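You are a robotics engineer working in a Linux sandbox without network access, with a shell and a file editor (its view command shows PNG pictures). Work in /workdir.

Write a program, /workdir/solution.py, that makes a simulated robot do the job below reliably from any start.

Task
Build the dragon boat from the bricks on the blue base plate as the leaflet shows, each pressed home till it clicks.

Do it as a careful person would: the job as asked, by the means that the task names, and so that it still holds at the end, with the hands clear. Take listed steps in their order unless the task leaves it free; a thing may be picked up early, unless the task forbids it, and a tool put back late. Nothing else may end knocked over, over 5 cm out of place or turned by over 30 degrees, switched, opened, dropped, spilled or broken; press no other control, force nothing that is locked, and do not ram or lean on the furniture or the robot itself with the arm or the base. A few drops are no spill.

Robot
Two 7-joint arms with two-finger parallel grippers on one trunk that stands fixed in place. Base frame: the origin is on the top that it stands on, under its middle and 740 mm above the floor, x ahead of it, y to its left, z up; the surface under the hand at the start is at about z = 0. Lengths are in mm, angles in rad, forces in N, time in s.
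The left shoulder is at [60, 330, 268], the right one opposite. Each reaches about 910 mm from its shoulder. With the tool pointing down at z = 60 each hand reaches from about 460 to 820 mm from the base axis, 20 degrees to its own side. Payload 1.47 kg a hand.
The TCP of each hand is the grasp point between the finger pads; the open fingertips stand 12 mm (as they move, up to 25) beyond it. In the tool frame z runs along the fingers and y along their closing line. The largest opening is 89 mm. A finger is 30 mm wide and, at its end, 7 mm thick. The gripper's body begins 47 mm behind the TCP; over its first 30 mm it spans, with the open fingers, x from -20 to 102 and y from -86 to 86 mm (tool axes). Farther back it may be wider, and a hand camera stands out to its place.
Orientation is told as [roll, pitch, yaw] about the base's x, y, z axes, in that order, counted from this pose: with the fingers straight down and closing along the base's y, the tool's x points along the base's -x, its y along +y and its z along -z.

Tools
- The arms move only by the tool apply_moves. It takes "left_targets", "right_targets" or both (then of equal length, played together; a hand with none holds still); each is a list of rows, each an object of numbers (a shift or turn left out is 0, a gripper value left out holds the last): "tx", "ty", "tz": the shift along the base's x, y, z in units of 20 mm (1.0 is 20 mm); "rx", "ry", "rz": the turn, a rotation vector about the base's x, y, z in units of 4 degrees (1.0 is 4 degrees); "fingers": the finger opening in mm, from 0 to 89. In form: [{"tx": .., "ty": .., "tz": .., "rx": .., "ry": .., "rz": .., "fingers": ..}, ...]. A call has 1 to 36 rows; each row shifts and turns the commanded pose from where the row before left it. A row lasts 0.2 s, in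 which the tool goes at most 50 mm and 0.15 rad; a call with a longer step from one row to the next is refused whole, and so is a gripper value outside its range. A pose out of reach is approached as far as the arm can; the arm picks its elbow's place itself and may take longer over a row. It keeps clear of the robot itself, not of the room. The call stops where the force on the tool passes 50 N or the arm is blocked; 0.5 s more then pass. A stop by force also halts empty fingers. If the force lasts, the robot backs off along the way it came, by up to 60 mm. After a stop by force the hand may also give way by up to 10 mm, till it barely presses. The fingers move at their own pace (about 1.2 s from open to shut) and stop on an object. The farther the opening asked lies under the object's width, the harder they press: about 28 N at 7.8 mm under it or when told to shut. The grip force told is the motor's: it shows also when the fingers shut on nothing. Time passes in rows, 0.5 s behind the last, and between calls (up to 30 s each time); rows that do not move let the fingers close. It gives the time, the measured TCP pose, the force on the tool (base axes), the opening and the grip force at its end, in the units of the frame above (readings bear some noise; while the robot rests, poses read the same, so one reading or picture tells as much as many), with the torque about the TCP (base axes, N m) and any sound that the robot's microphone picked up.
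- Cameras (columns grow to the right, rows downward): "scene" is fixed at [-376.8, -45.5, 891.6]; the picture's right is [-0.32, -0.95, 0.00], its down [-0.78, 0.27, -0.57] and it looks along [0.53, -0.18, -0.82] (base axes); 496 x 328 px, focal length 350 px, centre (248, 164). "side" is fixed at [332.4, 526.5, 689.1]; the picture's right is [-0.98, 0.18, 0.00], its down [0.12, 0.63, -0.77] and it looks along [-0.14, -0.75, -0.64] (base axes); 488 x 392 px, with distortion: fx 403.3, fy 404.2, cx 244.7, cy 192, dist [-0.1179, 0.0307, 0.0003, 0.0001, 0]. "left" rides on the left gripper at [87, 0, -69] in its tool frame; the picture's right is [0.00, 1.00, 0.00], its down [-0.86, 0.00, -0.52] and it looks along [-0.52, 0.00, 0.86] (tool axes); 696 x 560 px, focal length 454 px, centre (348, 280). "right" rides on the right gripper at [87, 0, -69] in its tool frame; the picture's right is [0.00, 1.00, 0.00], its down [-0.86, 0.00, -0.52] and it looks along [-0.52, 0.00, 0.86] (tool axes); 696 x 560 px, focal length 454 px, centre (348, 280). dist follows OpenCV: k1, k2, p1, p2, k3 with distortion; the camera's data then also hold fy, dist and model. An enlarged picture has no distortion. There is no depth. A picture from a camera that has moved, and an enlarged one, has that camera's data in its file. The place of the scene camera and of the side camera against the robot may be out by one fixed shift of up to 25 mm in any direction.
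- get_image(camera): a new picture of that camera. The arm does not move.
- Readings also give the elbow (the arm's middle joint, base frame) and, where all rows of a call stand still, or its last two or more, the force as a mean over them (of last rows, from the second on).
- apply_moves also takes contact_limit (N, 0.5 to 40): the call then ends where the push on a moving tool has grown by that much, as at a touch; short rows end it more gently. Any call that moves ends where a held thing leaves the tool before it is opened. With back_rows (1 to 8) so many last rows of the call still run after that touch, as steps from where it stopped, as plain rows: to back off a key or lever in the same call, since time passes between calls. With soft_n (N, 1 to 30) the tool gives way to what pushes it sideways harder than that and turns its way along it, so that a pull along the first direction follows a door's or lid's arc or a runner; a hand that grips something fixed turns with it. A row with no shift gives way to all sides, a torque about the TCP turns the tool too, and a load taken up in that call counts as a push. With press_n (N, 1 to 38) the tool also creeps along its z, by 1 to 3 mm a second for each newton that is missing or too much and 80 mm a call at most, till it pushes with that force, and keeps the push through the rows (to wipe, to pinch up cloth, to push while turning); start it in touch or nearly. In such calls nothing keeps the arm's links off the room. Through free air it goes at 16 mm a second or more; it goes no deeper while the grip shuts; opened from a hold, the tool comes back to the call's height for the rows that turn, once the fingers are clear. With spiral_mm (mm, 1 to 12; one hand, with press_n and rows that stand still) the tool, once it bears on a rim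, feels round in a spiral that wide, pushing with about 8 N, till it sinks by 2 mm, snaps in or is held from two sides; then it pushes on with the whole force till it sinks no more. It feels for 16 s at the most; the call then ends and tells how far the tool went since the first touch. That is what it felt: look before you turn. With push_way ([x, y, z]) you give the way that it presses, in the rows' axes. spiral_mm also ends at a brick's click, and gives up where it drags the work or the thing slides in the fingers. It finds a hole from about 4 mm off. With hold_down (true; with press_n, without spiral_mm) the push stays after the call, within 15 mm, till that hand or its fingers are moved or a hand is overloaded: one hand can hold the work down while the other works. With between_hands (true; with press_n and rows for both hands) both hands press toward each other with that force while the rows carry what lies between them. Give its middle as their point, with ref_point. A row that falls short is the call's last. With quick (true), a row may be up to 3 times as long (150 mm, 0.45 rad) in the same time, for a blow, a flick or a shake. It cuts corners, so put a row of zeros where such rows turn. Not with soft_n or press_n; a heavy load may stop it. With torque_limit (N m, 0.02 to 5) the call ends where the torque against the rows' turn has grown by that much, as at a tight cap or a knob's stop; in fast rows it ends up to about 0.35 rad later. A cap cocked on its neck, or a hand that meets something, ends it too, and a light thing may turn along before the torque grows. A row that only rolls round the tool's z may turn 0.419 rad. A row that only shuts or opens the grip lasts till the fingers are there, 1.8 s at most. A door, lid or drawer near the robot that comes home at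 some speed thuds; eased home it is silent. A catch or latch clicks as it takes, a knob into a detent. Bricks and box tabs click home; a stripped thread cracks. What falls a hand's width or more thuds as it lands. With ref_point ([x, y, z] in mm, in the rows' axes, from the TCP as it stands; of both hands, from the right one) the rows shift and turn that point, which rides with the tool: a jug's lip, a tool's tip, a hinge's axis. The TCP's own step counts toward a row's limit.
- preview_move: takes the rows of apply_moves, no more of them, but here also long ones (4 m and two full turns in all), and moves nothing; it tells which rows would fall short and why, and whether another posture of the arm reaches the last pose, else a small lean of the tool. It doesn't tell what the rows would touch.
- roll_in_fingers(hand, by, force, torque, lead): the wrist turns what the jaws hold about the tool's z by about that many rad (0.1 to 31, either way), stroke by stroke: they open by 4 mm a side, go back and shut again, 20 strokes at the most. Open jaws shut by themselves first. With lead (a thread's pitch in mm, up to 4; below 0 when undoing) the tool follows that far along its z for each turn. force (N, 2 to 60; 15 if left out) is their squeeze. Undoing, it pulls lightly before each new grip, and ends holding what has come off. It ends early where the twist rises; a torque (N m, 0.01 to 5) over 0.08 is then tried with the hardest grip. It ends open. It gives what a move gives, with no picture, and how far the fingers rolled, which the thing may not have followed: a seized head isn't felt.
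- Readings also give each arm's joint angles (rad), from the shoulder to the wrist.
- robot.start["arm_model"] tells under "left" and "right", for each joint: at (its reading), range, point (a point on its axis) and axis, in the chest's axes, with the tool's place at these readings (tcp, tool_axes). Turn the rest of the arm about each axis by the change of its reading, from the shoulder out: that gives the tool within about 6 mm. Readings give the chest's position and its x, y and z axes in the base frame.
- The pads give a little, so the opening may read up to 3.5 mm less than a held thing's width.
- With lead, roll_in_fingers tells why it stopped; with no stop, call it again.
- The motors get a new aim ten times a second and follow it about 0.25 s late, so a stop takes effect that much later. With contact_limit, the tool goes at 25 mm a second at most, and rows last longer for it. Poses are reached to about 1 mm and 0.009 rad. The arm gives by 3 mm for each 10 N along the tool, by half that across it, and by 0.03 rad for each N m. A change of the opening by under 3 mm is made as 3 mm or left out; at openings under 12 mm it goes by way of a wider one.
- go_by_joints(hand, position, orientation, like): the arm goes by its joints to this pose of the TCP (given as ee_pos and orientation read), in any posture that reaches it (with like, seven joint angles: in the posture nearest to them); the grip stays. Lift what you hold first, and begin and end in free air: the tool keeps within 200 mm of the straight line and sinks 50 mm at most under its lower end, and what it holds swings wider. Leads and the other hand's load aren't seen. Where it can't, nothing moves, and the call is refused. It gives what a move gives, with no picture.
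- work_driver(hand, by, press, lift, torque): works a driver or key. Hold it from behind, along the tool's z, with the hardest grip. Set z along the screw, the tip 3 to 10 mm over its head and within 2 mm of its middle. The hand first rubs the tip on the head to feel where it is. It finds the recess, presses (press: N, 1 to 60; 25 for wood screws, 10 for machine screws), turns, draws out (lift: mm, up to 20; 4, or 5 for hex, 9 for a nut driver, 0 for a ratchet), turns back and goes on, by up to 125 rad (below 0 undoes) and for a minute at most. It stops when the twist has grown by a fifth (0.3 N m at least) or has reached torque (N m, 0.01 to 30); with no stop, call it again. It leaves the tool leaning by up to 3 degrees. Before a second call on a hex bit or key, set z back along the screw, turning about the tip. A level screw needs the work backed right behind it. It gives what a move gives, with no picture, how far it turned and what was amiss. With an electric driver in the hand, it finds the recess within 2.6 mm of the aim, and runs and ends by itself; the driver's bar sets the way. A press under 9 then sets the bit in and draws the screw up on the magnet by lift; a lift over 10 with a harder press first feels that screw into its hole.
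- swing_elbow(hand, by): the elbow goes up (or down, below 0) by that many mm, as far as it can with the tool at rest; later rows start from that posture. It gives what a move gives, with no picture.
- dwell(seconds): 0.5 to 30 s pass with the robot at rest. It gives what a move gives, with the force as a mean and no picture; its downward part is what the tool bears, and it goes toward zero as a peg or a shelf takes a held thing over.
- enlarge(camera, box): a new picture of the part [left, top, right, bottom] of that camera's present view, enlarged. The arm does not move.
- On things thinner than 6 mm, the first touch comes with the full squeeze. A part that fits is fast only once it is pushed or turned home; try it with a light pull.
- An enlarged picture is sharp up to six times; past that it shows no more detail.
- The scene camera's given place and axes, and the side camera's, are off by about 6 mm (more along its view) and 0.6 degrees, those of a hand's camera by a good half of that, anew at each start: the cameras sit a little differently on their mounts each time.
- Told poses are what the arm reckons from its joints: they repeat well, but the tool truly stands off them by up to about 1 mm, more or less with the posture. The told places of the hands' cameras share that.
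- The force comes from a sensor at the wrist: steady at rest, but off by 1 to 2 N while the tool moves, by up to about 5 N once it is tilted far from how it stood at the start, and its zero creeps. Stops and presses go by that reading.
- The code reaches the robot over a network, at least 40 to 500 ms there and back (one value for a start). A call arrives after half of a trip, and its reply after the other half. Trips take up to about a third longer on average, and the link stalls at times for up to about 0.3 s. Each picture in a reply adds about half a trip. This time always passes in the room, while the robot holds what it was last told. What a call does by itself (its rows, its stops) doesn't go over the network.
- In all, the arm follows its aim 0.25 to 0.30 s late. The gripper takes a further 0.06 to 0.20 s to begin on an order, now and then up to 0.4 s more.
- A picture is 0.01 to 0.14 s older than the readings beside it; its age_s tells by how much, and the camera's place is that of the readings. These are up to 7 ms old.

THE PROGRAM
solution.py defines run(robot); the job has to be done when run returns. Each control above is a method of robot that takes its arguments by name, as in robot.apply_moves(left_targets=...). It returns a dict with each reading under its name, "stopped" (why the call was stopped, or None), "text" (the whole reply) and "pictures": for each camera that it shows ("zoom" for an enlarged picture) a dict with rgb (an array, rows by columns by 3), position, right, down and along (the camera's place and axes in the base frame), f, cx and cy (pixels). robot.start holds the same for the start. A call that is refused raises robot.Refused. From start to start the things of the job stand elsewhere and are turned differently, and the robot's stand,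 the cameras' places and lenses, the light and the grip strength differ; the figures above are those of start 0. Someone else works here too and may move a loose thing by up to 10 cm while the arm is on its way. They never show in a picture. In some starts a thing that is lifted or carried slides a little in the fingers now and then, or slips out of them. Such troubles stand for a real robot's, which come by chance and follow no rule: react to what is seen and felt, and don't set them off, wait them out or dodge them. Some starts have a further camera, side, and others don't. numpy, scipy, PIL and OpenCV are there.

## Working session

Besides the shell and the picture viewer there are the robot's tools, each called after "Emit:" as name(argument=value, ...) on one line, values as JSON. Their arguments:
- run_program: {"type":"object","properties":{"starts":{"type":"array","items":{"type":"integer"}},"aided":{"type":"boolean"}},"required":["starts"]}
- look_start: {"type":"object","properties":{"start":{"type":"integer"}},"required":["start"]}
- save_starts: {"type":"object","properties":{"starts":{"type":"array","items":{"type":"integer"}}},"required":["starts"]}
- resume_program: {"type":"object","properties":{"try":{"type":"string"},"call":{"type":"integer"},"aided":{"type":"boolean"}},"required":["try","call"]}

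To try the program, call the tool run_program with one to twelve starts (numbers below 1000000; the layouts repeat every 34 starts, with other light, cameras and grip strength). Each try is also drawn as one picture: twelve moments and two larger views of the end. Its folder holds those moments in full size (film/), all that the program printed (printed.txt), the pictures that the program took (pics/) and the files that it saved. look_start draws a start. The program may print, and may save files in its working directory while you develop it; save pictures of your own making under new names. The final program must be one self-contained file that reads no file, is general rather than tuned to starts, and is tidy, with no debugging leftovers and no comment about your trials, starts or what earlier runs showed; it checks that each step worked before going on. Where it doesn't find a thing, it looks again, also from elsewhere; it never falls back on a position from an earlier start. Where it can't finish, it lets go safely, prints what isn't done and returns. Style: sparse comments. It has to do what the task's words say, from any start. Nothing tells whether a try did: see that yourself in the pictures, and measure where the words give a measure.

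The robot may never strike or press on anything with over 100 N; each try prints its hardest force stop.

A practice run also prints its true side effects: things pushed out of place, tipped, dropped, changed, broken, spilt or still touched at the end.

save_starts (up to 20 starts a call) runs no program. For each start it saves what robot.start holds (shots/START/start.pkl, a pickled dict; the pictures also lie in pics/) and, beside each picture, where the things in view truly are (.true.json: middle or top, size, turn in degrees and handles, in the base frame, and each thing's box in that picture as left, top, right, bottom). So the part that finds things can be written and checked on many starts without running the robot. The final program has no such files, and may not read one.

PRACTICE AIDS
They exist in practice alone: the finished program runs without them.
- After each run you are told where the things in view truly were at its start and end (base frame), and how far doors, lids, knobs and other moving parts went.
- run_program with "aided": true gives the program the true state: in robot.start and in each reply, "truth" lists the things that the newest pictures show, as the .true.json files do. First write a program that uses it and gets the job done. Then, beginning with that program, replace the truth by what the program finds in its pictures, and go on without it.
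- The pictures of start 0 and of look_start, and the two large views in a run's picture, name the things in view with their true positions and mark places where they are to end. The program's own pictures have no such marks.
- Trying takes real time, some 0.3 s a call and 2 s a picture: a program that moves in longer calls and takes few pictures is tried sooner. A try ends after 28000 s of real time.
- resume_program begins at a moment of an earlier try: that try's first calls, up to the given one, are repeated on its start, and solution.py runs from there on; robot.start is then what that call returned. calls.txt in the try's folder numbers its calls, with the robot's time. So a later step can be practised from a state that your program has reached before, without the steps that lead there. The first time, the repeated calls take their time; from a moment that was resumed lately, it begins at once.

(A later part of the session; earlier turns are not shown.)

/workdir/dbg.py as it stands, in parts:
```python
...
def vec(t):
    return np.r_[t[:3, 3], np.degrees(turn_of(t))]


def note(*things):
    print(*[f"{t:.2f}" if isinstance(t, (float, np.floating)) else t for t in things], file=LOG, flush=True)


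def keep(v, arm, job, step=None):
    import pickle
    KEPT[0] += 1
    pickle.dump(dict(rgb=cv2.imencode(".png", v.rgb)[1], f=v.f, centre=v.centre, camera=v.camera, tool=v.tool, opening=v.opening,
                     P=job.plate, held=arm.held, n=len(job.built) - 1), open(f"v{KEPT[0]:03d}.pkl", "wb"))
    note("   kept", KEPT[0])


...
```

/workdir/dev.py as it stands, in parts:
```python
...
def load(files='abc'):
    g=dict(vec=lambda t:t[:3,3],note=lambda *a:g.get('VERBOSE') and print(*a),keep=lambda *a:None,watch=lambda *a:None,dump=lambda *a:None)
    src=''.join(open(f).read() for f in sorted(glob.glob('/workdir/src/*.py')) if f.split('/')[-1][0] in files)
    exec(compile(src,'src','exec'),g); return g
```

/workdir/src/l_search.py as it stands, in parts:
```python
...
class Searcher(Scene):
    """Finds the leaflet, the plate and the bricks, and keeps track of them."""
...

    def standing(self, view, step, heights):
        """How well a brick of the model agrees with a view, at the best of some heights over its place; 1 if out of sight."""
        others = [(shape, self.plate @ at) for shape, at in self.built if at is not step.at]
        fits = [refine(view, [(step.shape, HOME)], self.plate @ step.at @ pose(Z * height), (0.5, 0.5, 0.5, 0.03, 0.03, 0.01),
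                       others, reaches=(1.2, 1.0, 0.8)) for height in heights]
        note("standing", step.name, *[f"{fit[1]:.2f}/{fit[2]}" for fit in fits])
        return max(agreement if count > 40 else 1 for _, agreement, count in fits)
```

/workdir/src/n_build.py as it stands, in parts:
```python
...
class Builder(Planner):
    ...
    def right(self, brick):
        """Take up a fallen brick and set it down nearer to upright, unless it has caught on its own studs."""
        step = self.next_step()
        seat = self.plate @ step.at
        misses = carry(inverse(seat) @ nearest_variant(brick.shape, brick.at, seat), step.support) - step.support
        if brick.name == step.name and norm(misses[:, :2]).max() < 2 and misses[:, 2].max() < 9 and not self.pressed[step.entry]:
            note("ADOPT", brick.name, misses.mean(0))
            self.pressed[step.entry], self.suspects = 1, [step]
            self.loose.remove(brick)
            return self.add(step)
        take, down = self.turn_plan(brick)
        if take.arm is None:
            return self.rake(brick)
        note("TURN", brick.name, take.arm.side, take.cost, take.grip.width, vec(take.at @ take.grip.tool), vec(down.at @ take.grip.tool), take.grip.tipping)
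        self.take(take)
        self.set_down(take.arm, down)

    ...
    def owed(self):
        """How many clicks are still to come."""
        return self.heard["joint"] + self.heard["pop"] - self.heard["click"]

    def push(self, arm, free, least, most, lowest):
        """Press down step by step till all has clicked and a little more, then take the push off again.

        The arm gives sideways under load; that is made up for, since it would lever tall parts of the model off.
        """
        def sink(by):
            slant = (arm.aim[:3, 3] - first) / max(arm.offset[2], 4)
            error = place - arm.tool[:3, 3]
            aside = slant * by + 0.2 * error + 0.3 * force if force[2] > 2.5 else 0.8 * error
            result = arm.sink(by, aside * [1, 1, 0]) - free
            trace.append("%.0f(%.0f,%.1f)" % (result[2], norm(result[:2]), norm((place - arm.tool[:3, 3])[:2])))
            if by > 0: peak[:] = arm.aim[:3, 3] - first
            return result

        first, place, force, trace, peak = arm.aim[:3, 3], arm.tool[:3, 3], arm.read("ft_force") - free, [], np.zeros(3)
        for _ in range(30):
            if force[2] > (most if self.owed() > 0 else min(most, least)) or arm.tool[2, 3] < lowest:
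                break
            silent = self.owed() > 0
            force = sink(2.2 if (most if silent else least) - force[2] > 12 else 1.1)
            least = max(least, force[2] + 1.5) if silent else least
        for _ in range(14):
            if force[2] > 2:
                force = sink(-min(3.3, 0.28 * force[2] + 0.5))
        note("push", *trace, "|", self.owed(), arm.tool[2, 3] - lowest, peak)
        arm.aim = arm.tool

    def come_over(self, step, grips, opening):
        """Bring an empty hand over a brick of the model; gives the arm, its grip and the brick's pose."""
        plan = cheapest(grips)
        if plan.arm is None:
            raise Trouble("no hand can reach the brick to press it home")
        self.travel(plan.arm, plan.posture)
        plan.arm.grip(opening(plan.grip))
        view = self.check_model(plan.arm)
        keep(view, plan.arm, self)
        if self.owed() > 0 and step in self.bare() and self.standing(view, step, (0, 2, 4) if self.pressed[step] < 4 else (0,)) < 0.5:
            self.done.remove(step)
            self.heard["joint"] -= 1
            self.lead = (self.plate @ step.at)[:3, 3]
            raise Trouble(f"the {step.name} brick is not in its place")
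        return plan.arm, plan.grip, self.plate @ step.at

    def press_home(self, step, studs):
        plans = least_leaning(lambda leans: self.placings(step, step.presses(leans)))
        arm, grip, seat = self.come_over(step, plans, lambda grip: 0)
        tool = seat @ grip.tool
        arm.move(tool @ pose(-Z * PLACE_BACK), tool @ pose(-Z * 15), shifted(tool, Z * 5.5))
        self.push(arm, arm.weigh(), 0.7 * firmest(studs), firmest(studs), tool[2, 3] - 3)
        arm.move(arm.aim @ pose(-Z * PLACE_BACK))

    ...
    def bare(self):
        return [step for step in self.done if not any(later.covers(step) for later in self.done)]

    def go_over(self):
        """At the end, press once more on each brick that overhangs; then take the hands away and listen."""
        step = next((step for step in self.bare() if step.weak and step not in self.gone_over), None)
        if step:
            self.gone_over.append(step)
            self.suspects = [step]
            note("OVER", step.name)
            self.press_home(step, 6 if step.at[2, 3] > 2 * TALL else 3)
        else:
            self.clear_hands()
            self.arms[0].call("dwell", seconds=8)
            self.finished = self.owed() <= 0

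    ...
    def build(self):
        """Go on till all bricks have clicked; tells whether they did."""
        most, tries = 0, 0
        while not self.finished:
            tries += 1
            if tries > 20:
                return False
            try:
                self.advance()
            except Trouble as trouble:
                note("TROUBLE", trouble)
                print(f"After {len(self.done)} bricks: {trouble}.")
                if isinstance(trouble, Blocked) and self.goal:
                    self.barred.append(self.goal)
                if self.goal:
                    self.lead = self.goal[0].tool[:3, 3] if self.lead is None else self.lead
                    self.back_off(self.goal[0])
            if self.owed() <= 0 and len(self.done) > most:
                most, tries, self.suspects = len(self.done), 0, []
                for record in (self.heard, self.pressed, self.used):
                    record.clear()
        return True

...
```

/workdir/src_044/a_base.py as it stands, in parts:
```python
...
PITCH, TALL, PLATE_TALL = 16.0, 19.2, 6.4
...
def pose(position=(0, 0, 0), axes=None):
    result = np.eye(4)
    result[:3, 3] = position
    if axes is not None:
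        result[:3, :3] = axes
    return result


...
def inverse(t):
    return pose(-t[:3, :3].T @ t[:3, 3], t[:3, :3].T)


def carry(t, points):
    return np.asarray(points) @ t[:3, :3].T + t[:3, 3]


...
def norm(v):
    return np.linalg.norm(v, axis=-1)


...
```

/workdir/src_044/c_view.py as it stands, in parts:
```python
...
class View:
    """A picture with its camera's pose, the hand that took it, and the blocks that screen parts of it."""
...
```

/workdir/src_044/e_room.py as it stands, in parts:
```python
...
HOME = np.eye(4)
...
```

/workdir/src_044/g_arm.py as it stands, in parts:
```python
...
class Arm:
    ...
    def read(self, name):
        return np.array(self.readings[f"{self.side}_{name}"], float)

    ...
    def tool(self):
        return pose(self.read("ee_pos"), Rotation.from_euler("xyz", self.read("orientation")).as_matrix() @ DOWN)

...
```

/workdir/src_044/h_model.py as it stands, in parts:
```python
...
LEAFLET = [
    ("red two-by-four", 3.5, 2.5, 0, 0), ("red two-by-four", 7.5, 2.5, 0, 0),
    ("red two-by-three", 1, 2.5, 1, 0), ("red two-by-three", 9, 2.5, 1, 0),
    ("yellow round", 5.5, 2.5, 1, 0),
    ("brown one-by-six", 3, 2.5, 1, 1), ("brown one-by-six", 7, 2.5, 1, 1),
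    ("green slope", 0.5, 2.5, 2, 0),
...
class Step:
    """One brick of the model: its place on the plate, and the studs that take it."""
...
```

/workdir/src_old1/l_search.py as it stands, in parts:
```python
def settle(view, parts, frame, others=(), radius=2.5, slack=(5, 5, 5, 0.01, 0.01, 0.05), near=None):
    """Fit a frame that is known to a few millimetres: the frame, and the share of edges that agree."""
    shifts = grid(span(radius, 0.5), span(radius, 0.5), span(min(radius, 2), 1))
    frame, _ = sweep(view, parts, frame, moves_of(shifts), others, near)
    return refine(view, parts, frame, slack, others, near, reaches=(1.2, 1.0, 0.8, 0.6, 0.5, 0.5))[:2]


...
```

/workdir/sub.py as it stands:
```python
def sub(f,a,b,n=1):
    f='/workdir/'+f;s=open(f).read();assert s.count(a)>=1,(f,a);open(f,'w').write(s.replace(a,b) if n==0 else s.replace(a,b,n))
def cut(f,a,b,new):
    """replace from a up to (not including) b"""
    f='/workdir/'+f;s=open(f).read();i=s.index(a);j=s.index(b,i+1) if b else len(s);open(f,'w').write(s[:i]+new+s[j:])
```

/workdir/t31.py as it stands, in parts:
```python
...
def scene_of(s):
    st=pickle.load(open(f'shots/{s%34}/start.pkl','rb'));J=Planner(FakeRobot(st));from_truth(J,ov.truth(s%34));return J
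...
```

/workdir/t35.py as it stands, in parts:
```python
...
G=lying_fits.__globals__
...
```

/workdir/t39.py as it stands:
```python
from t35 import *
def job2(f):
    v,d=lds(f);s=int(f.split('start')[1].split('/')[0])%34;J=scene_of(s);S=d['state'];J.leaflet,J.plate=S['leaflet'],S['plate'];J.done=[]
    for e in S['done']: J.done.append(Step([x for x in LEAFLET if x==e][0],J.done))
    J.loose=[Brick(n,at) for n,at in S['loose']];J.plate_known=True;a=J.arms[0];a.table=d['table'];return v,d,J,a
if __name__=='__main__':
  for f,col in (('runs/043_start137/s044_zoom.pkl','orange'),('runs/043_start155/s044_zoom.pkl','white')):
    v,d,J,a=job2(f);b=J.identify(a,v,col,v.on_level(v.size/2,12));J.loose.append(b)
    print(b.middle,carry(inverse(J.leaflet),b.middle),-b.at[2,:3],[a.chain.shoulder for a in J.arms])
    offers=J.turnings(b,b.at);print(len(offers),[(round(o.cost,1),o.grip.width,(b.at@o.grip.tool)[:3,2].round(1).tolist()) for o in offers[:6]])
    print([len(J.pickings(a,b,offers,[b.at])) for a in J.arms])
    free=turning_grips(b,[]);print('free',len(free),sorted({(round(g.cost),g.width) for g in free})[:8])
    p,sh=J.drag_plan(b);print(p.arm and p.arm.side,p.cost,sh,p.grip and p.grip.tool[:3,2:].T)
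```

```bash
cd /workdir && cat > /tmp/e.py <<'EOF'
from sub import *
cut('src/l_search.py','    def standing(',None,'''    def misplacement(self, view, step):
        """How far a brick of the model shows from its place: endless if it is not there, nothing if out of sight."""
        rest = [part for part in self.built if part[1] is not step.at]
        plate = settle(view, rest, self.plate, [(step.shape, self.plate @ step.at)])[0]
        others, seat = [(shape, plate @ at) for shape, at in rest], plate @ step.at
        fits = [settle(view, [(step.shape, HOME)], seat @ pose(Z * height), others, 3, (2, 2, 2, 0.05, 0.05, 0.01))
                for height in (0, 3)]
        at, agreement, count = max(fits, key=lambda fit: fit[1])
        note("standing", step.name, agreement, count, vec(inverse(seat) @ at))
        return 0 if count < 40 else norm(carry(at, step.bearing) - carry(seat, step.bearing)) if agreement > 0.55 else np.inf
''')
sub('src/n_build.py','''        keep(view, plan.arm, self)
        if self.owed() > 0 and step in self.bare() and self.standing(view, step, (0, 2, 4) if self.pressed[step] < 4 else (0,)) < 0.5:
''','''        if self.owed() > 0 and self.misplacement(view, step) > (8 if self.pressed[step] < 4 else 3.5):
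''')
sub('src/n_build.py','norm(misses[:, :2]).max() < 2 and misses[:, 2].max() < 9 and','norm(misses[:, :2]).max() < 5 and np.abs(misses[:, 2]).max() < 12 and')
sub('src/n_build.py','self.press_home(step, 6 if step.at[2, 3] > 2 * TALL else 3)','self.press_home(step, 3)')
sub('src/n_build.py','if tries > 20:','if tries > 30:')
sub('src/n_build.py','''            if by > 0: peak[:] = arm.aim[:3, 3] - first
''','')
sub('src/n_build.py','force, trace, peak = arm.aim[:3, 3], arm.tool[:3, 3], arm.read("ft_force") - free, [], np.zeros(3)','force, trace = arm.aim[:3, 3], arm.tool[:3, 3], arm.read("ft_force") - free, []')
sub('src/n_build.py','- lowest, peak)','- lowest)')
EOF
python /tmp/e.py; ./mk.sh; cat > t42.py <<'EOF'
from t39 import *
import re
steps=[]
for e in LEAFLET: steps.append(Step(e,steps))
J=scene_of(1);G=Searcher.misplacement.__globals__;LAST=[]
G['note']=lambda *a:LAST.append(a[2])
for run in sorted(glob.glob('runs/046_start*')):
    L=open(run+'/log.txt').read().split('\n');name=None;res=[];ab=[]
    for i,l in enumerate(L):
        m=re.match(r'(SEAT|OVER) (.*) \d+$',l)
        if m: name=m.group(2)
        if l.startswith('   kept'):
            d=pickle.load(open(f'{run}/v{int(l.split()[1]):03d}.pkl','rb'))
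            v=View(dict(rgb=cv2.imdecode(d['rgb'],1),f=d['f'],cx=d['centre'][0]+.5,cy=d['centre'][1]+.5),d['camera'],d['tool'],d['opening'])
            n=d['n'];J.plate=d['P'];J.done=steps[:n]
            if name:
                for s in [s for s in steps[:n] if s.name==name][-2:]: res.append('%s %.1f'%(name[:2],J.misplacement(v,s)))
            elif n==11 and len(ab)<3:
                J.done=steps[:11]+[steps[12]];ab.append('%.1f a%.2f'%(J.misplacement(v,steps[12]),LAST[-1]))
            name=None
    print(run[-3:],*res,'| absent white',ab)
EOF
python t42.py; sed -n '/def come_over/,/def press_home/p' src/n_build.py
```

```text
189 br 2.5 br 0.2 br 0.4 gr 3.5 or 0.2 wh 2.1 wh 0.7 or 0.2 wh 1.1 wh 1.7 or 0.3 or 0.1 | absent white ['inf a0.32', 'inf a0.47', 'inf a0.41']
192 br 0.4 gr 3.0 re 0.6 re 0.0 or 1.0 wh 1.8 wh 2.1 wh 3.0 wh 2.5 wh 4.5 wh 3.0 re 0.2 re 0.0 br 0.1 br 0.2 br 0.9 br 0.3 or 1.9 gr 0.3 wh 3.2 wh 2.2 ye 0.4 wh 4.9 wh 1.7 re 0.6 re 0.0 br 0.1 br 0.3 br 1.1 br 0.4 or 2.0 or 1.1 wh 3.0 wh 1.9 or 1.0 or 1.3 | absent white ['inf a0.35', 'inf a0.34', 'inf a0.31']
193 br 0.2 br 2.7 gr 2.7 or 0.7 wh 1.2 wh 1.7 or 0.5 wh 2.6 wh 2.0 or 0.6 or 0.7 | absent white ['inf a0.37', 'inf a0.33', 'inf a0.29']
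197 gr 3.5 re 1.8 re 0.0 or 0.6 wh 0.8 wh 0.6 or 0.4 wh 0.7 wh 1.9 or 0.4 or 0.1 | absent white ['inf a0.21', 'inf a0.33', 'inf a0.33']
    def come_over(self, step, grips, opening):
        """Bring an empty hand over a brick of the model; gives the arm, its grip and the brick's pose."""
        plan = cheapest(grips)
        if plan.arm is None:
            raise Trouble("no hand can reach the brick to press it home")
        self.travel(plan.arm, plan.posture)
        plan.arm.grip(opening(plan.grip))
        view = self.check_model(plan.arm)
        if self.owed() > 0 and self.misplacement(view, step) > (8 if self.pressed[step] < 4 else 3.5):
            self.done.remove(step)
            self.heard["joint"] -= 1
            self.lead = (self.plate @ step.at)[:3, 3]
            raise Trouble(f"the {step.name} brick is not in its place")
        return plan.arm, plan.grip, self.plate @ step.at

    def press_home(self, step, studs):
```

```bash
cd /workdir && wc -l src/*.py dbg.py && cat mk.sh && cat dbg.py && cat src/n_build.py
```

```text
    93 src/a_base.py
   102 src/b_shapes.py
   196 src/c_view.py
    64 src/d_chain.py
   103 src/e_room.py
    45 src/f_mount.py
   265 src/g_arm.py
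   144 src/h_model.py
   279 src/i_find.py
   104 src/j_turn.py
   108 src/k_scene.py
   253 src/l_search.py
   163 src/m_plan.py
   512 src/n_build.py
    82 dbg.py
  2513 total
#!/bin/bash
cd /workdir; cat src/*.py dbg.py "$@" > solution.py; python -m pyflakes solution.py 2>/dev/null; python -c "import ast;ast.parse(open('solution.py').read())"


np.set_printoptions(precision=2, suppress=True, linewidth=200)
LOG = open("log.txt", "w")
KEPT = [0]


def vec(t):
    return np.r_[t[:3, 3], np.degrees(turn_of(t))]


def note(*things):
    print(*[f"{t:.2f}" if isinstance(t, (float, np.floating)) else t for t in things], file=LOG, flush=True)


def keep(v, arm, job, step=None):
    import pickle
    KEPT[0] += 1
    pickle.dump(dict(rgb=cv2.imencode(".png", v.rgb)[1], f=v.f, centre=v.centre, camera=v.camera, tool=v.tool, opening=v.opening,
                     P=job.plate, held=arm.held, n=len(job.built) - 1), open(f"v{KEPT[0]:03d}.pkl", "wb"))
    note("   kept", KEPT[0])


def watch(arm, name, reply):
    lines = [l for l in reply["text"].split("\n") if l.startswith("heard")]
    if name == "dwell" and not KEPT[0]:
        note([l for l in reply["text"].split("\n") if "force" in l], [k for k in reply if "force" in k])
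    lines += [l for l in reply["text"].split("\n") if "leant" in l]
    if lines or reply["stopped"]:
        note("   !", arm.side, name, f't={reply["time_s"]:.0f}', lines, (reply["stopped"] or "")[:110], arm.tool[:3, 3], arm.opening)


DUMP = [0]
BUILD = True


def dump(v, arm, tag):
    import pickle
    DUMP[0] += 1
    pickle.dump(dict(rgb=cv2.imencode(".png", v.rgb)[1], f=v.f, centre=v.centre, camera=v.camera, tool=v.tool, opening=v.opening, screens=v.screens,
                     truth=arm.readings.get("truth"), side=arm.side, q=arm.joints, table=arm.table, state=STATE[0]()), open(f"s{DUMP[0]:03d}_{tag}.pkl", "wb"))
    note("   dump", DUMP[0], tag)


STATE = [lambda: None]
_init = Scene.__init__


def _spy(self, robot):
    _init(self, robot)
    STATE[0] = lambda: dict(leaflet=self.leaflet, plate=self.plate, done=[s.entry for s in self.done], loose=[(b.name, b.at) for b in self.loose])


Scene.__init__ = _spy


def gauge(J):
    for step in [s for s in J.bare() if s.weak and len(J.done) == 13][::3]:
        try:
            plans = least_leaning(lambda leans: J.placings(step, step.presses(leans)))
            arm, grip, seat = J.come_over(step, plans, lambda grip: 80)
        except Trouble:
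            continue
        for near in J.done[2], J.done[4], J.done[9]:
            mid = (J.plate @ near.at)[:3, 3]
            if not arm.view_from(arm.tool).shows(mid[None], 40).all():
                continue
            v = J.look(arm, around([mid, mid + Z * 30], 45))
            P = settle(v, J.built, J.plate)[0]
            out = []
            for s in J.done:
                others = [(shape, P @ at) for shape, at in J.built if at is not s.at]
                at, a, n = refine(v, [(s.shape, HOME)], P @ s.at, (.003, .003, 2, .02, .02, .0005), others)
                g = carry(inverse(P @ s.at) @ at, s.support)[:, 2]
                out.append(f"{g.min():.2f}/{g.max():.2f}".replace("0.", ".") if n > 120 and a > .6 else "-")
            note("GAUGE", *out)
        J.rest(arm)


def finale(J):
    gauge(J)
    note("END", len(J.done), J.heard, [(b.name, b.at[:2, 3].round()) for b in J.loose])


STARTED = 3.9


def firmest(studs):
    """More than enough of a push to take so many studs home."""
    return min(40, 8 + 4 * studs)


class Builder(Planner):
    """Takes the bricks and sets them in."""

    def __init__(self, robot):
        super().__init__(robot)
        self.suspects, self.pressed, self.misses, self.unheard = [], Counter(), 0, 0
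        self.gone_over, self.finished = [], False

    def take(self, plan):
        arm, brick, grip = plan.arm, plan.brick, plan.grip
        self.travel(arm, plan.posture)
        arm.grip(gape(grip))
        variant = inverse(brick.at) @ plan.at
        self.check_brick(arm, brick)
        at = brick.at @ variant
        tool = at @ grip.tool
        arm.move(tool @ pose(-Z * PICK_BACK), tool @ pose(-Z * 32))
        self.loose.remove(brick)
        self.lead = at[:3, 3]
        if not arm.feel(tool @ pose(-Z * 2.5 * grip.by_stud), 6) and norm((arm.tool - tool)[:3, 3]) > 2.5:
            raise Trouble("the fingers met something on the way down")
        if grip.by_stud:
            arm.grip(11.5)
            arm.feel(shifted(tool, -Z * 3), 3, step=0.7)
            note("stud touch", vec(inverse(tool) @ arm.tool), arm.read("ft_force"))
        arm.grip(0)
        note("grip", arm.opening, arm.read("gripper_force"))
        if not -3.8 < arm.opening - grip.width < 1.5:
            arm.grip(gape(grip))
            raise Trouble("the fingers did not get the brick")
        held = inverse(arm.tool) @ at
        arm.load, arm.width, brick.tipping = brick, grip.width, grip.tipping
        arm.held = shifted(held, Y * (inverse(grip.tool) - held)[1, 3])
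        if brick.propped and tilt_of(at) < 0.3 and norm((at - self.plate)[:2, 3]) < 130:
            self.work_loose(arm)
        lifted = shifted(pose(tool[:3, 3], arm.aim[:3, :3]), Z * (30 if grip.tipping else 6))
        arm.move(lifted, lifted @ pose(-Z * (PICK_BACK - 25 * bool(grip.tipping))))
        self.lead = None
        self.check_load(arm)

    def work_loose(self, arm):
        """Lift the gripped brick off the model; where the model comes along, lever the brick off the studs."""
        low, at, shape = arm.aim, arm.tool @ arm.held, arm.load.shape
        for way in (Y, -Y, X, -X, 0 * X):
            arm.shift(Z * 14)
            view = self.look(arm)
            plate, agreement, _ = settle(view, self.built, self.plate, [(shape, view.tool @ arm.held)])
            note("LOOSE", agreement, vec(inverse(self.plate) @ plate))
            if agreement > 0.5 and norm((plate - self.plate)[:3, 3]) < 4:
                return
            arm.feel(low, 3, step=3)
            edge = carry(at, way * np.r_[shape.half, 0])
            arm.feel(pose(edge - Z * 0.5, turn(at[:3, :3] @ np.cross(Z, way) * 0.3)) @ pose(-edge) @ low, 12)
        arm.release(arm.width + 10)
        raise Trouble("the fallen brick would not come off the model")

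    def set_down(self, arm, down=None):
        """Set the held brick on the table."""
        brick = arm.load
        grip = Grip(inverse(arm.held), arm.width, tipping=brick.tipping)
        down = down or cheapest(self.downs(arm, brick, grip, [arm]))
        if down.arm is None:
            raise Trouble("there is no place to set the brick down")
        self.travel(arm, down.posture)
        self.check_load(arm)
        tool = down.at @ inverse(arm.held)
        arm.move(tool @ pose(-Z * PICK_BACK), tool @ pose(-Z * 15))
        if arm.feel(shifted(tool, Z * (3 - HOVER)), 6):
            arm.feel(shifted(tool, Z * (-3 - HOVER)), 2.5, step=1)
        at = resting(brick.shape, brick.tipping[1] if brick.tipping else -Z, arm.tool @ arm.held)
        note("down", vec(arm.tool @ arm.held), arm.read("ft_force"))
        arm.release(gape(grip))
        self.loose.append(Brick(brick.name, rest_near(brick.shape, at)))
        arm.move(arm.aim @ pose(-Z * PICK_BACK))

    def rake(self, brick):
        """Draw a brick that can't be gripped out into the open with shut fingers."""
        plan, shift = self.rake_plan(brick)
        self.lead = brick.middle
        if plan.arm:
            arm, before = plan.arm, brick.middle
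            note("RAKE", brick.name, arm.side, plan.cost, shift, vec(plan.grip.tool))
            self.travel(arm, plan.posture)
            arm.grip(0)
            self.check_brick(arm, brick)
            tool = shifted(plan.grip.tool, (brick.middle - before) * [1, 1, 0])
            arm.move(tool @ pose(-Z * PICK_BACK), tool @ pose(-Z * 36))
            arm.feel(tool, 2, step=1.5)
            arm.feel(shifted(arm.aim, shift), 10)
            arm.move(shifted(arm.aim, Z * 10 - 2 * unit(shift)), arm.aim @ pose(-Z * PICK_BACK))
        self.loose.remove(brick)
        raise Trouble("the brick can't be gripped where it lay")

    def right(self, brick):
        """Take up a fallen brick and set it down nearer to upright, unless it has caught on its own studs."""
        step = self.next_step()
        seat = self.plate @ step.at
        misses = carry(inverse(seat) @ nearest_variant(brick.shape, brick.at, seat), step.support) - step.support
        if brick.name == step.name and norm(misses[:, :2]).max() < 5 and np.abs(misses[:, 2]).max() < 12 and not self.pressed[step.entry]:
            note("ADOPT", brick.name, misses.mean(0))
            self.pressed[step.entry], self.suspects = 1, [step]
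            self.loose.remove(brick)
            return self.add(step)
        take, down = self.turn_plan(brick)
        if take.arm is None:
            return self.rake(brick)
        note("TURN", brick.name, take.arm.side, take.cost, take.grip.width, vec(take.at @ take.grip.tool), vec(down.at @ take.grip.tool), take.grip.tipping)
        self.take(take)
        self.set_down(take.arm, down)

    def fetch(self, step):
        """Get a step's brick into a hand that can set it in, by way of another spot if need be."""
        for relays in range(3):
            bricks = [brick for brick in self.loose if brick.name == step.name]
            plan = self.direct_plan(step, bricks)
            relay, down = self.relay_plan(step, bricks) if plan.cost > 8 + 20 * relays else (Plan(), None)
            if relay.cost + 1.5 < plan.cost:
                note("RELAY", relay.arm.side, relay.cost, plan.cost, vec(relay.grip.tool))
                self.take(relay)
                self.set_down(relay.arm, down)
            elif plan.arm:
                note("STEP", step.name, plan.arm.side, plan.cost, vec(plan.grip.tool))
                self.take(plan)
                return plan.arm
            else:
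                self.rake(bricks[0])
        raise Trouble("no hand can bring the brick to its place")

    def measure(self, arm, step):
        """Look closely at the held brick and its place; gives the brick's pose against its place."""
        seat = self.plate @ step.at
        view = arm.look(np.r_[load_points(arm), carry(seat, step.bearing + grid([-42, 42], [-42, 42], [0]))])
        self.check_load(arm, view)
        at = view.tool @ arm.held
        plate, agreement, _ = settle(view, self.built, self.plate, [(step.shape, at)], near=(seat[:3, 3], 110))
        error = inverse(plate @ step.at) @ at
        note("  error", vec(error), agreement)
        keep(view, arm, self, step)
        if agreement < 0.55:
            self.lead, self.plate_known = seat[:3, 3], False
            raise Trouble("the model is not where it was")
        self.plate = plate
        return error

    def over(self, arm, step, offset):
        """The tool's pose with the held brick at an offset from its place."""
        return self.plate @ step.at @ pose(offset) @ inverse(arm.held)

    def align(self, arm, step, offset):
        """The arm takes steps of a millimetre: go to the nearest, and lean a little for the rest."""
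        goal = self.plate @ step.at @ pose(offset)
        wanted = goal @ inverse(arm.held)
        for _ in range(3):
            arm.move(wanted, step=8)
            miss = arm.tool[:3, 3] - wanted[:3, 3]
            if norm(miss[:2]) < 0.75 and abs(miss[2]) < 0.85:
                break
            arm.aim = shifted(arm.aim, 0.6 * arm.offset)
        place, lean = arm.tool[:3, 3], np.zeros(3)
        for left in range(3, -1, -1):
            miss = (carry(goal, step.bearing) - carry(arm.tool @ arm.held, step.bearing)) * [1, 1, 0]
            if norm(miss) < 0.2 or not left:
                break
            lean += 0.8 * np.cross(miss, Z) / (place[2] - goal[2, 3])
            lean *= min(1, 0.024 / norm(lean))
            arm.move(pose(place, turn(lean) @ wanted[:3, :3]))
        arm.move(pose(place, arm.aim[:3, :3]))
        note("align", 3 - left, miss @ goal[:3, :3], arm.offset)

    def enter(self, arm, step, free):
        """Bring the held brick down between its neighbours, to just over its studs."""
        for _ in range(8):
            self.measure(arm, step)
            if step.crowded:
                self.align(arm, step, step.away * 1.2 + Z * 20.7)
                if (arm.sink(3.6) - free)[2] > 2:
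                    note("enter failed")
                    arm.shift(Z * 3.6)
                    continue
            if arm.feel(self.over(arm, step, step.away * 0.9 + Z * 6.5), 6, step=4):
                return
            note("descent stopped")
            arm.move(self.over(arm, step, step.away * 0.9 + Z * 24))
        raise Trouble("the brick would not go in between its neighbours")

    def hover(self, arm, step, offset):
        """Bring the held brick to just over its studs, without touching them; gives how high it is."""
        height = 6.0
        for _ in range(4):
            self.align(arm, step, offset + Z * height)
            misses = carry(self.measure(arm, step), step.support) - step.support - offset
            if misses[:, 2].min() < 4.8:
                height += 0.8
            elif norm(misses.mean(0)[:2]) < 0.35:
                break
        return misses[:, 2].mean()

    def bear_down(self, arm, step, free, force, most):
        """Lower the held brick till it bears with a force; gives how it has moved."""
        first = inverse(arm.tool @ arm.held)
        for _ in range(6):
            borne = (arm.sink(1.1) - free)[2]
            moved = carry(first @ arm.tool @ arm.held, step.bearing) - step.bearing
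            if borne > force or moved[2] < -most or self.owed():
                break
        note("touch", borne, moved)
        return moved

    def start(self, arm, step, free):
        """Bring the held brick onto its studs so that they enter it."""
        self.measure(arm, step)
        drift = np.zeros(3)
        for attempt in range(12):
            search = X * (0, -0.5, 0.5)[attempt // 2 % 3]
            height = self.hover(arm, step, step.away * 0.1 + step.overhang * 0.3 + search - drift)
            high = arm.aim
            moved = self.bear_down(arm, step, free, 0.7 if step.overhung else 2.5, height - 2.6)
            drift = (0.4 * moved).clip(-0.3, 0.3) * [1, 1, 0]
            if step.overhung:
                # Once the studs are in, the model follows a move to the side.
                arm.nudge(shifted(arm.aim, 1.7 * (self.plate @ step.at)[:3, 1]))
                started = abs(self.measure(arm, step)[1, 3]) < 0.5
            else:
                offsets = carry(self.measure(arm, step), step.support) - step.support
                started = offsets[:, 2].min() < STARTED and norm(offsets[:, :2]).max() < 1.0
            if started or self.owed() < 0:
                return note("STARTED at", attempt)
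            arm.move(high)
            if self.owed() > 0:
                raise Trouble("a brick underneath came loose")
        raise Trouble("the brick would not go onto its studs")

    def place(self, arm, step):
        """Set the held brick on its studs, press it home if the grip allows, and let go."""
        plan = cheapest(self.placings(step, [Grip(inverse(arm.held), arm.width)], [arm]))
        if plan.arm is None or plan.cost > 14 and self.misses > 1:
            self.set_down(arm)
            raise Trouble("the brick can't be set in as it is held")
        self.travel(arm, plan.posture)
        self.check_load(arm)
        self.check_model(arm)
        self.suspects = ([step] + [each for each in step.on if each.weak])[::-1 if step.overhung else 1]
        arm.move(self.over(arm, step, Z * 27))
        free = arm.weigh()
        try:
            self.enter(arm, step, free)
            self.start(arm, step, free)
        except Trouble:
            if arm.load is None or not self.sticks(arm, step, free):
                raise
        arm.load.joined = True
        self.add(step)
        if not step.overhung:
            self.straighten(arm, step)
            near = norm(carry(arm.held, step.bearing)[:2]) < 20
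            most = firmest(len(step.support)) if near else 5
            self.push(arm, free, 0.5 * most, most, self.over(arm, step, -Z * 2)[2, 3])
        if len(self.done) < 3 and not self.owed():
            self.slide(arm)
        arm.release(arm.width + (3.5 if arm.width < 12 else 6))
        arm.move(arm.aim @ pose(-Z * PICK_BACK))

    def straighten(self, arm, step):
        """Take out the lean that was used for aiming, which would pry the brick off again."""
        at = arm.tool @ arm.held
        point, lean = carry(at, step.bearing), np.cross(at[:3, 2], self.plate[:3, 2])
        if norm(lean) > 0.006:
            arm.nudge(pose(point, turn(lean)) @ pose(-point) @ arm.aim)
        note("straighten", np.degrees(lean), np.degrees(np.cross((arm.tool @ arm.held)[:3, 2], self.plate[:3, 2])))

    def slide(self, arm):
        """With a pressed brick still in the fingers, slide the plate to its berth."""
        move, before = self.berth @ inverse(self.plate), arm.tool
        if 15 < norm(self.berth[:3, 3] - self.plate[:3, 3]) < 45 and abs(yaw_of(move)) < 0.5:
            self.plate, plate = self.berth, self.plate
            postures, good = arm.chain.solve((move @ before)[None], arm.joints[None])
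            if good[0] and arm.clearance(postures, self.blocks(arm, level=PLATE_TALL), arm.width + 6)[0] > 0:
                arm.feel(flat(*move[:2, 3], 0, yaw_of(move)) @ arm.aim, 8, step=4)
            self.plate = arm.tool @ inverse(before) @ plate
            note("SLID", vec(inverse(self.berth) @ self.plate))

    def sticks(self, arm, step, free):
        """Whether the model comes along when the held brick is raised; if so it is put back."""
        low = arm.aim = arm.tool
        arm.shift(Z * 22)
        with suppress(Trouble):
            if self.measure(arm, step)[2, 3] > 12:
                return False
        borne = (free - arm.weigh())[2]
        note("sticks", borne)
        if borne > 0.3:
            arm.feel(shifted(low, -Z), 3, step=2)
        return borne > 0.3

    def add(self, step):
        self.done.append(step)
        self.heard["joint"] += 1

    def owed(self):
        """How many clicks are still to come."""
        return self.heard["joint"] + self.heard["pop"] - self.heard["click"]

    def push(self, arm, free, least, most, lowest):
        """Press down step by step till all has clicked and a little more, then take the push off again.

        The arm gives sideways under load; that is made up for, since it would lever tall parts of the model off.
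        """
        def sink(by):
            slant = (arm.aim[:3, 3] - first) / max(arm.offset[2], 4)
            error = place - arm.tool[:3, 3]
            aside = slant * by + 0.2 * error + 0.3 * force if force[2] > 2.5 else 0.8 * error
            result = arm.sink(by, aside * [1, 1, 0]) - free
            trace.append("%.0f(%.0f,%.1f)" % (result[2], norm(result[:2]), norm((place - arm.tool[:3, 3])[:2])))
            return result

        first, place, force, trace = arm.aim[:3, 3], arm.tool[:3, 3], arm.read("ft_force") - free, []
        for _ in range(30):
            if force[2] > (most if self.owed() > 0 else min(most, least)) or arm.tool[2, 3] < lowest:
                break
            silent = self.owed() > 0
            force = sink(2.2 if (most if silent else least) - force[2] > 12 else 1.1)
            least = max(least, force[2] + 1.5) if silent else least
        for _ in range(14):
            if force[2] > 2:
                force = sink(-min(3.3, 0.28 * force[2] + 0.5))
        note("push", *trace, "|", self.owed(), arm.tool[2, 3] - lowest)
        arm.aim = arm.tool

    def come_over(self, step, grips, opening):
        """Bring an empty hand over a brick of the model; gives the arm, its grip and the brick's pose."""
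        plan = cheapest(grips)
        if plan.arm is None:
            raise Trouble("no hand can reach the brick to press it home")
        self.travel(plan.arm, plan.posture)
        plan.arm.grip(opening(plan.grip))
        view = self.check_model(plan.arm)
        if self.owed() > 0 and self.misplacement(view, step) > (8 if self.pressed[step] < 4 else 3.5):
            self.done.remove(step)
            self.heard["joint"] -= 1
            self.lead = (self.plate @ step.at)[:3, 3]
            raise Trouble(f"the {step.name} brick is not in its place")
        return plan.arm, plan.grip, self.plate @ step.at

    def press_home(self, step, studs):
        plans = least_leaning(lambda leans: self.placings(step, step.presses(leans)))
        arm, grip, seat = self.come_over(step, plans, lambda grip: 0)
        tool = seat @ grip.tool
        arm.move(tool @ pose(-Z * PLACE_BACK), tool @ pose(-Z * 15), shifted(tool, Z * 5.5))
        self.push(arm, arm.weigh(), 0.7 * firmest(studs), firmest(studs), tool[2, 3] - 3)
        arm.move(arm.aim @ pose(-Z * PLACE_BACK))

    def pinch_home(self, step):
        """Squeeze the brick onto the one under it, so that no load falls on that one's studs."""
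        arm, grip, seat = self.come_over(step, self.placings(step, step.pinches()), lambda grip: grip.width + 2)
        tool, width = seat @ grip.tool, grip.span
        side = -np.sign(grip.tool[1, 2])
        edge = carry(seat, [-4, side * step.shape.half[1], -TALL])
        note("pinch", arm.side, grip.width, vec(grip.tool))
        arm.move(tool @ pose(-Z * PLACE_BACK), tool @ pose(-Z * 40))
        free = arm.weigh()
        if not arm.feel(tool, 4):
            note("  pinch touch", vec(inverse(tool) @ arm.tool))
            if norm(arm.tool[:3, 3] - tool[:3, 3]) > 3:
                raise Blocked("the fingers met something on the way in")
            arm.nudge(arm.aim @ pose(-Z))
        clicks = self.heard["click"]
        for opening in (width - 1, width - 4, width - 7, width - 10, width - 13, 0):
            home = self.heard["click"] > clicks
            arm.grip(opening)
            note("  squeeze", arm.opening - width, arm.read("gripper_force"), arm.read("ft_force") - free, self.owed())
            if home or arm.opening < width - 3.2:
                break
            if opening == width - 4:
                arm.sink(-1.2)
                arm.nudge(pose(edge, turn(seat[:3, 0] * side * 0.028)) @ pose(-edge) @ arm.aim)
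            for _ in range(3):
                if (arm.read("ft_force") - free)[2] > 1:
                    note("  relieve", arm.sink(-1.1) - free)
        arm.grip(grip.width + 2)
        arm.move(arm.aim @ pose(-Z * 20), tool @ pose(-Z * PLACE_BACK))

    def bare(self):
        return [step for step in self.done if not any(later.covers(step) for later in self.done)]

    def go_over(self):
        """At the end, press once more on each brick that overhangs; then take the hands away and listen."""
        step = next((step for step in self.bare() if step.weak and step not in self.gone_over), None)
        if step:
            self.gone_over.append(step)
            self.suspects = [step]
            note("OVER", step.name)
            self.press_home(step, 3)
        else:
            self.clear_hands()
            self.arms[0].call("dwell", seconds=8)
            self.finished = self.owed() <= 0

    def seat(self):
        """Press the brick that is most likely not to be home."""
        bare, suspects = self.bare(), self.done[-1:]
        if self.heard["pop"]:
            suspects = [step for step in self.suspects if step in bare] + sorted(bare, key=lambda step: len(step.firm) or 3)
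        step = min(suspects, key=lambda step: self.pressed[step] + 1.5 * (step not in self.suspects))
        if self.pressed[step] > 4:
            self.heard["joint"] -= self.owed()
            self.unheard += 1
            raise Trouble("a click is lacking, though all bricks have been pressed again and again")
        self.pressed[step] += 1
        note("SEAT", step.name, self.owed())
        if step.overhung:
            self.pinch_home(step)
        else:
            self.press_home(step, 8 if self.pressed[step] > 1 and len(step.support) > 1 else len(step.support))

    def back_off(self, arm):
        """Take a low hand back the way it came."""
        arm.aim = arm.tool
        if arm.load is not None and arm.load.joined:
            arm.release(arm.width + 6)
        if arm.tool[2, 3] < 170:
            lifted = shifted(arm.aim, Z * 28 * (arm.load is not None))
            with suppress(Trouble):
                arm.play(arm.rows([lifted, lifted @ pose(-Z * (45 if arm.load is not None else 70))], 15))

    def advance(self):
        """Do the next thing: find what is lacking, right what has fallen, press home what is not, or set in a brick."""
        self.prepare()
        holder = next((arm for arm in self.arms if arm.load is not None), None)
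        fallen = [brick for brick in self.loose if not brick.ready]
        if holder and (self.owed() > 0 or self.misses > 1 or holder.load.tipping):
            self.set_down(holder)
        elif fallen and not holder:
            self.right(max(fallen, key=lambda brick: brick.middle[2]))
        elif self.owed() > 0:
            self.seat()
        elif self.todo():
            step = self.next_step()
            self.misses = self.misses + 1 if holder else 1
            self.place(holder or self.fetch(step), step)
        else:
            self.go_over()

    def prepare(self):
        if self.leaflet is None:
            self.rise()
            for arm in self.arms:
                if not (arm.calibrate() or arm.calibrate()):
                    print(f"The {arm.side} camera is taken as told.")
                note("cal", vec(inverse(arm.told_mount) @ arm.mount))
            self.find_room()
        self.search()
        if self.berth is None:
            self.choose_berth()

    def build(self):
        """Go on till all bricks have clicked; tells whether they did."""
        most, tries = 0, 0
        while not self.finished:
            tries += 1
            if tries > 30:
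                return False
            try:
                self.advance()
            except Trouble as trouble:
                note("TROUBLE", trouble)
                print(f"After {len(self.done)} bricks: {trouble}.")
                if isinstance(trouble, Blocked) and self.goal:
                    self.barred.append(self.goal)
                if self.goal:
                    self.lead = self.goal[0].tool[:3, 3] if self.lead is None else self.lead
                    self.back_off(self.goal[0])
            if self.owed() <= 0 and len(self.done) > most:
                most, tries, self.suspects = len(self.done), 0, []
                for record in (self.heard, self.pressed, self.used):
                    record.clear()
        return True

    def clear_hands(self):
        for arm in self.arms:
            for action in [self.set_down] * (arm.load is not None) + [self.rest]:
                for _ in range(3):
                    try:
                        action(arm)
                        break
                    except Trouble:
                        self.back_off(arm)
                    if arm.load is None and action == self.set_down:
                        break


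def run(robot):
    builder = Builder(robot)
    finished = builder.build()
    builder.clear_hands()
    if finished and builder.unheard:
        print("All bricks are set in and pressed down, but not every click was heard.")
    elif finished:
        print("The dragon boat is built: all bricks have clicked home.")
    else:
        print(f"Not finished. Not set in: {', '.join(name for name, *_ in builder.todo()) or 'none'}. "
              f"Set in but not clicked home: {max(0, builder.owed())}.")
    finale(builder)
```

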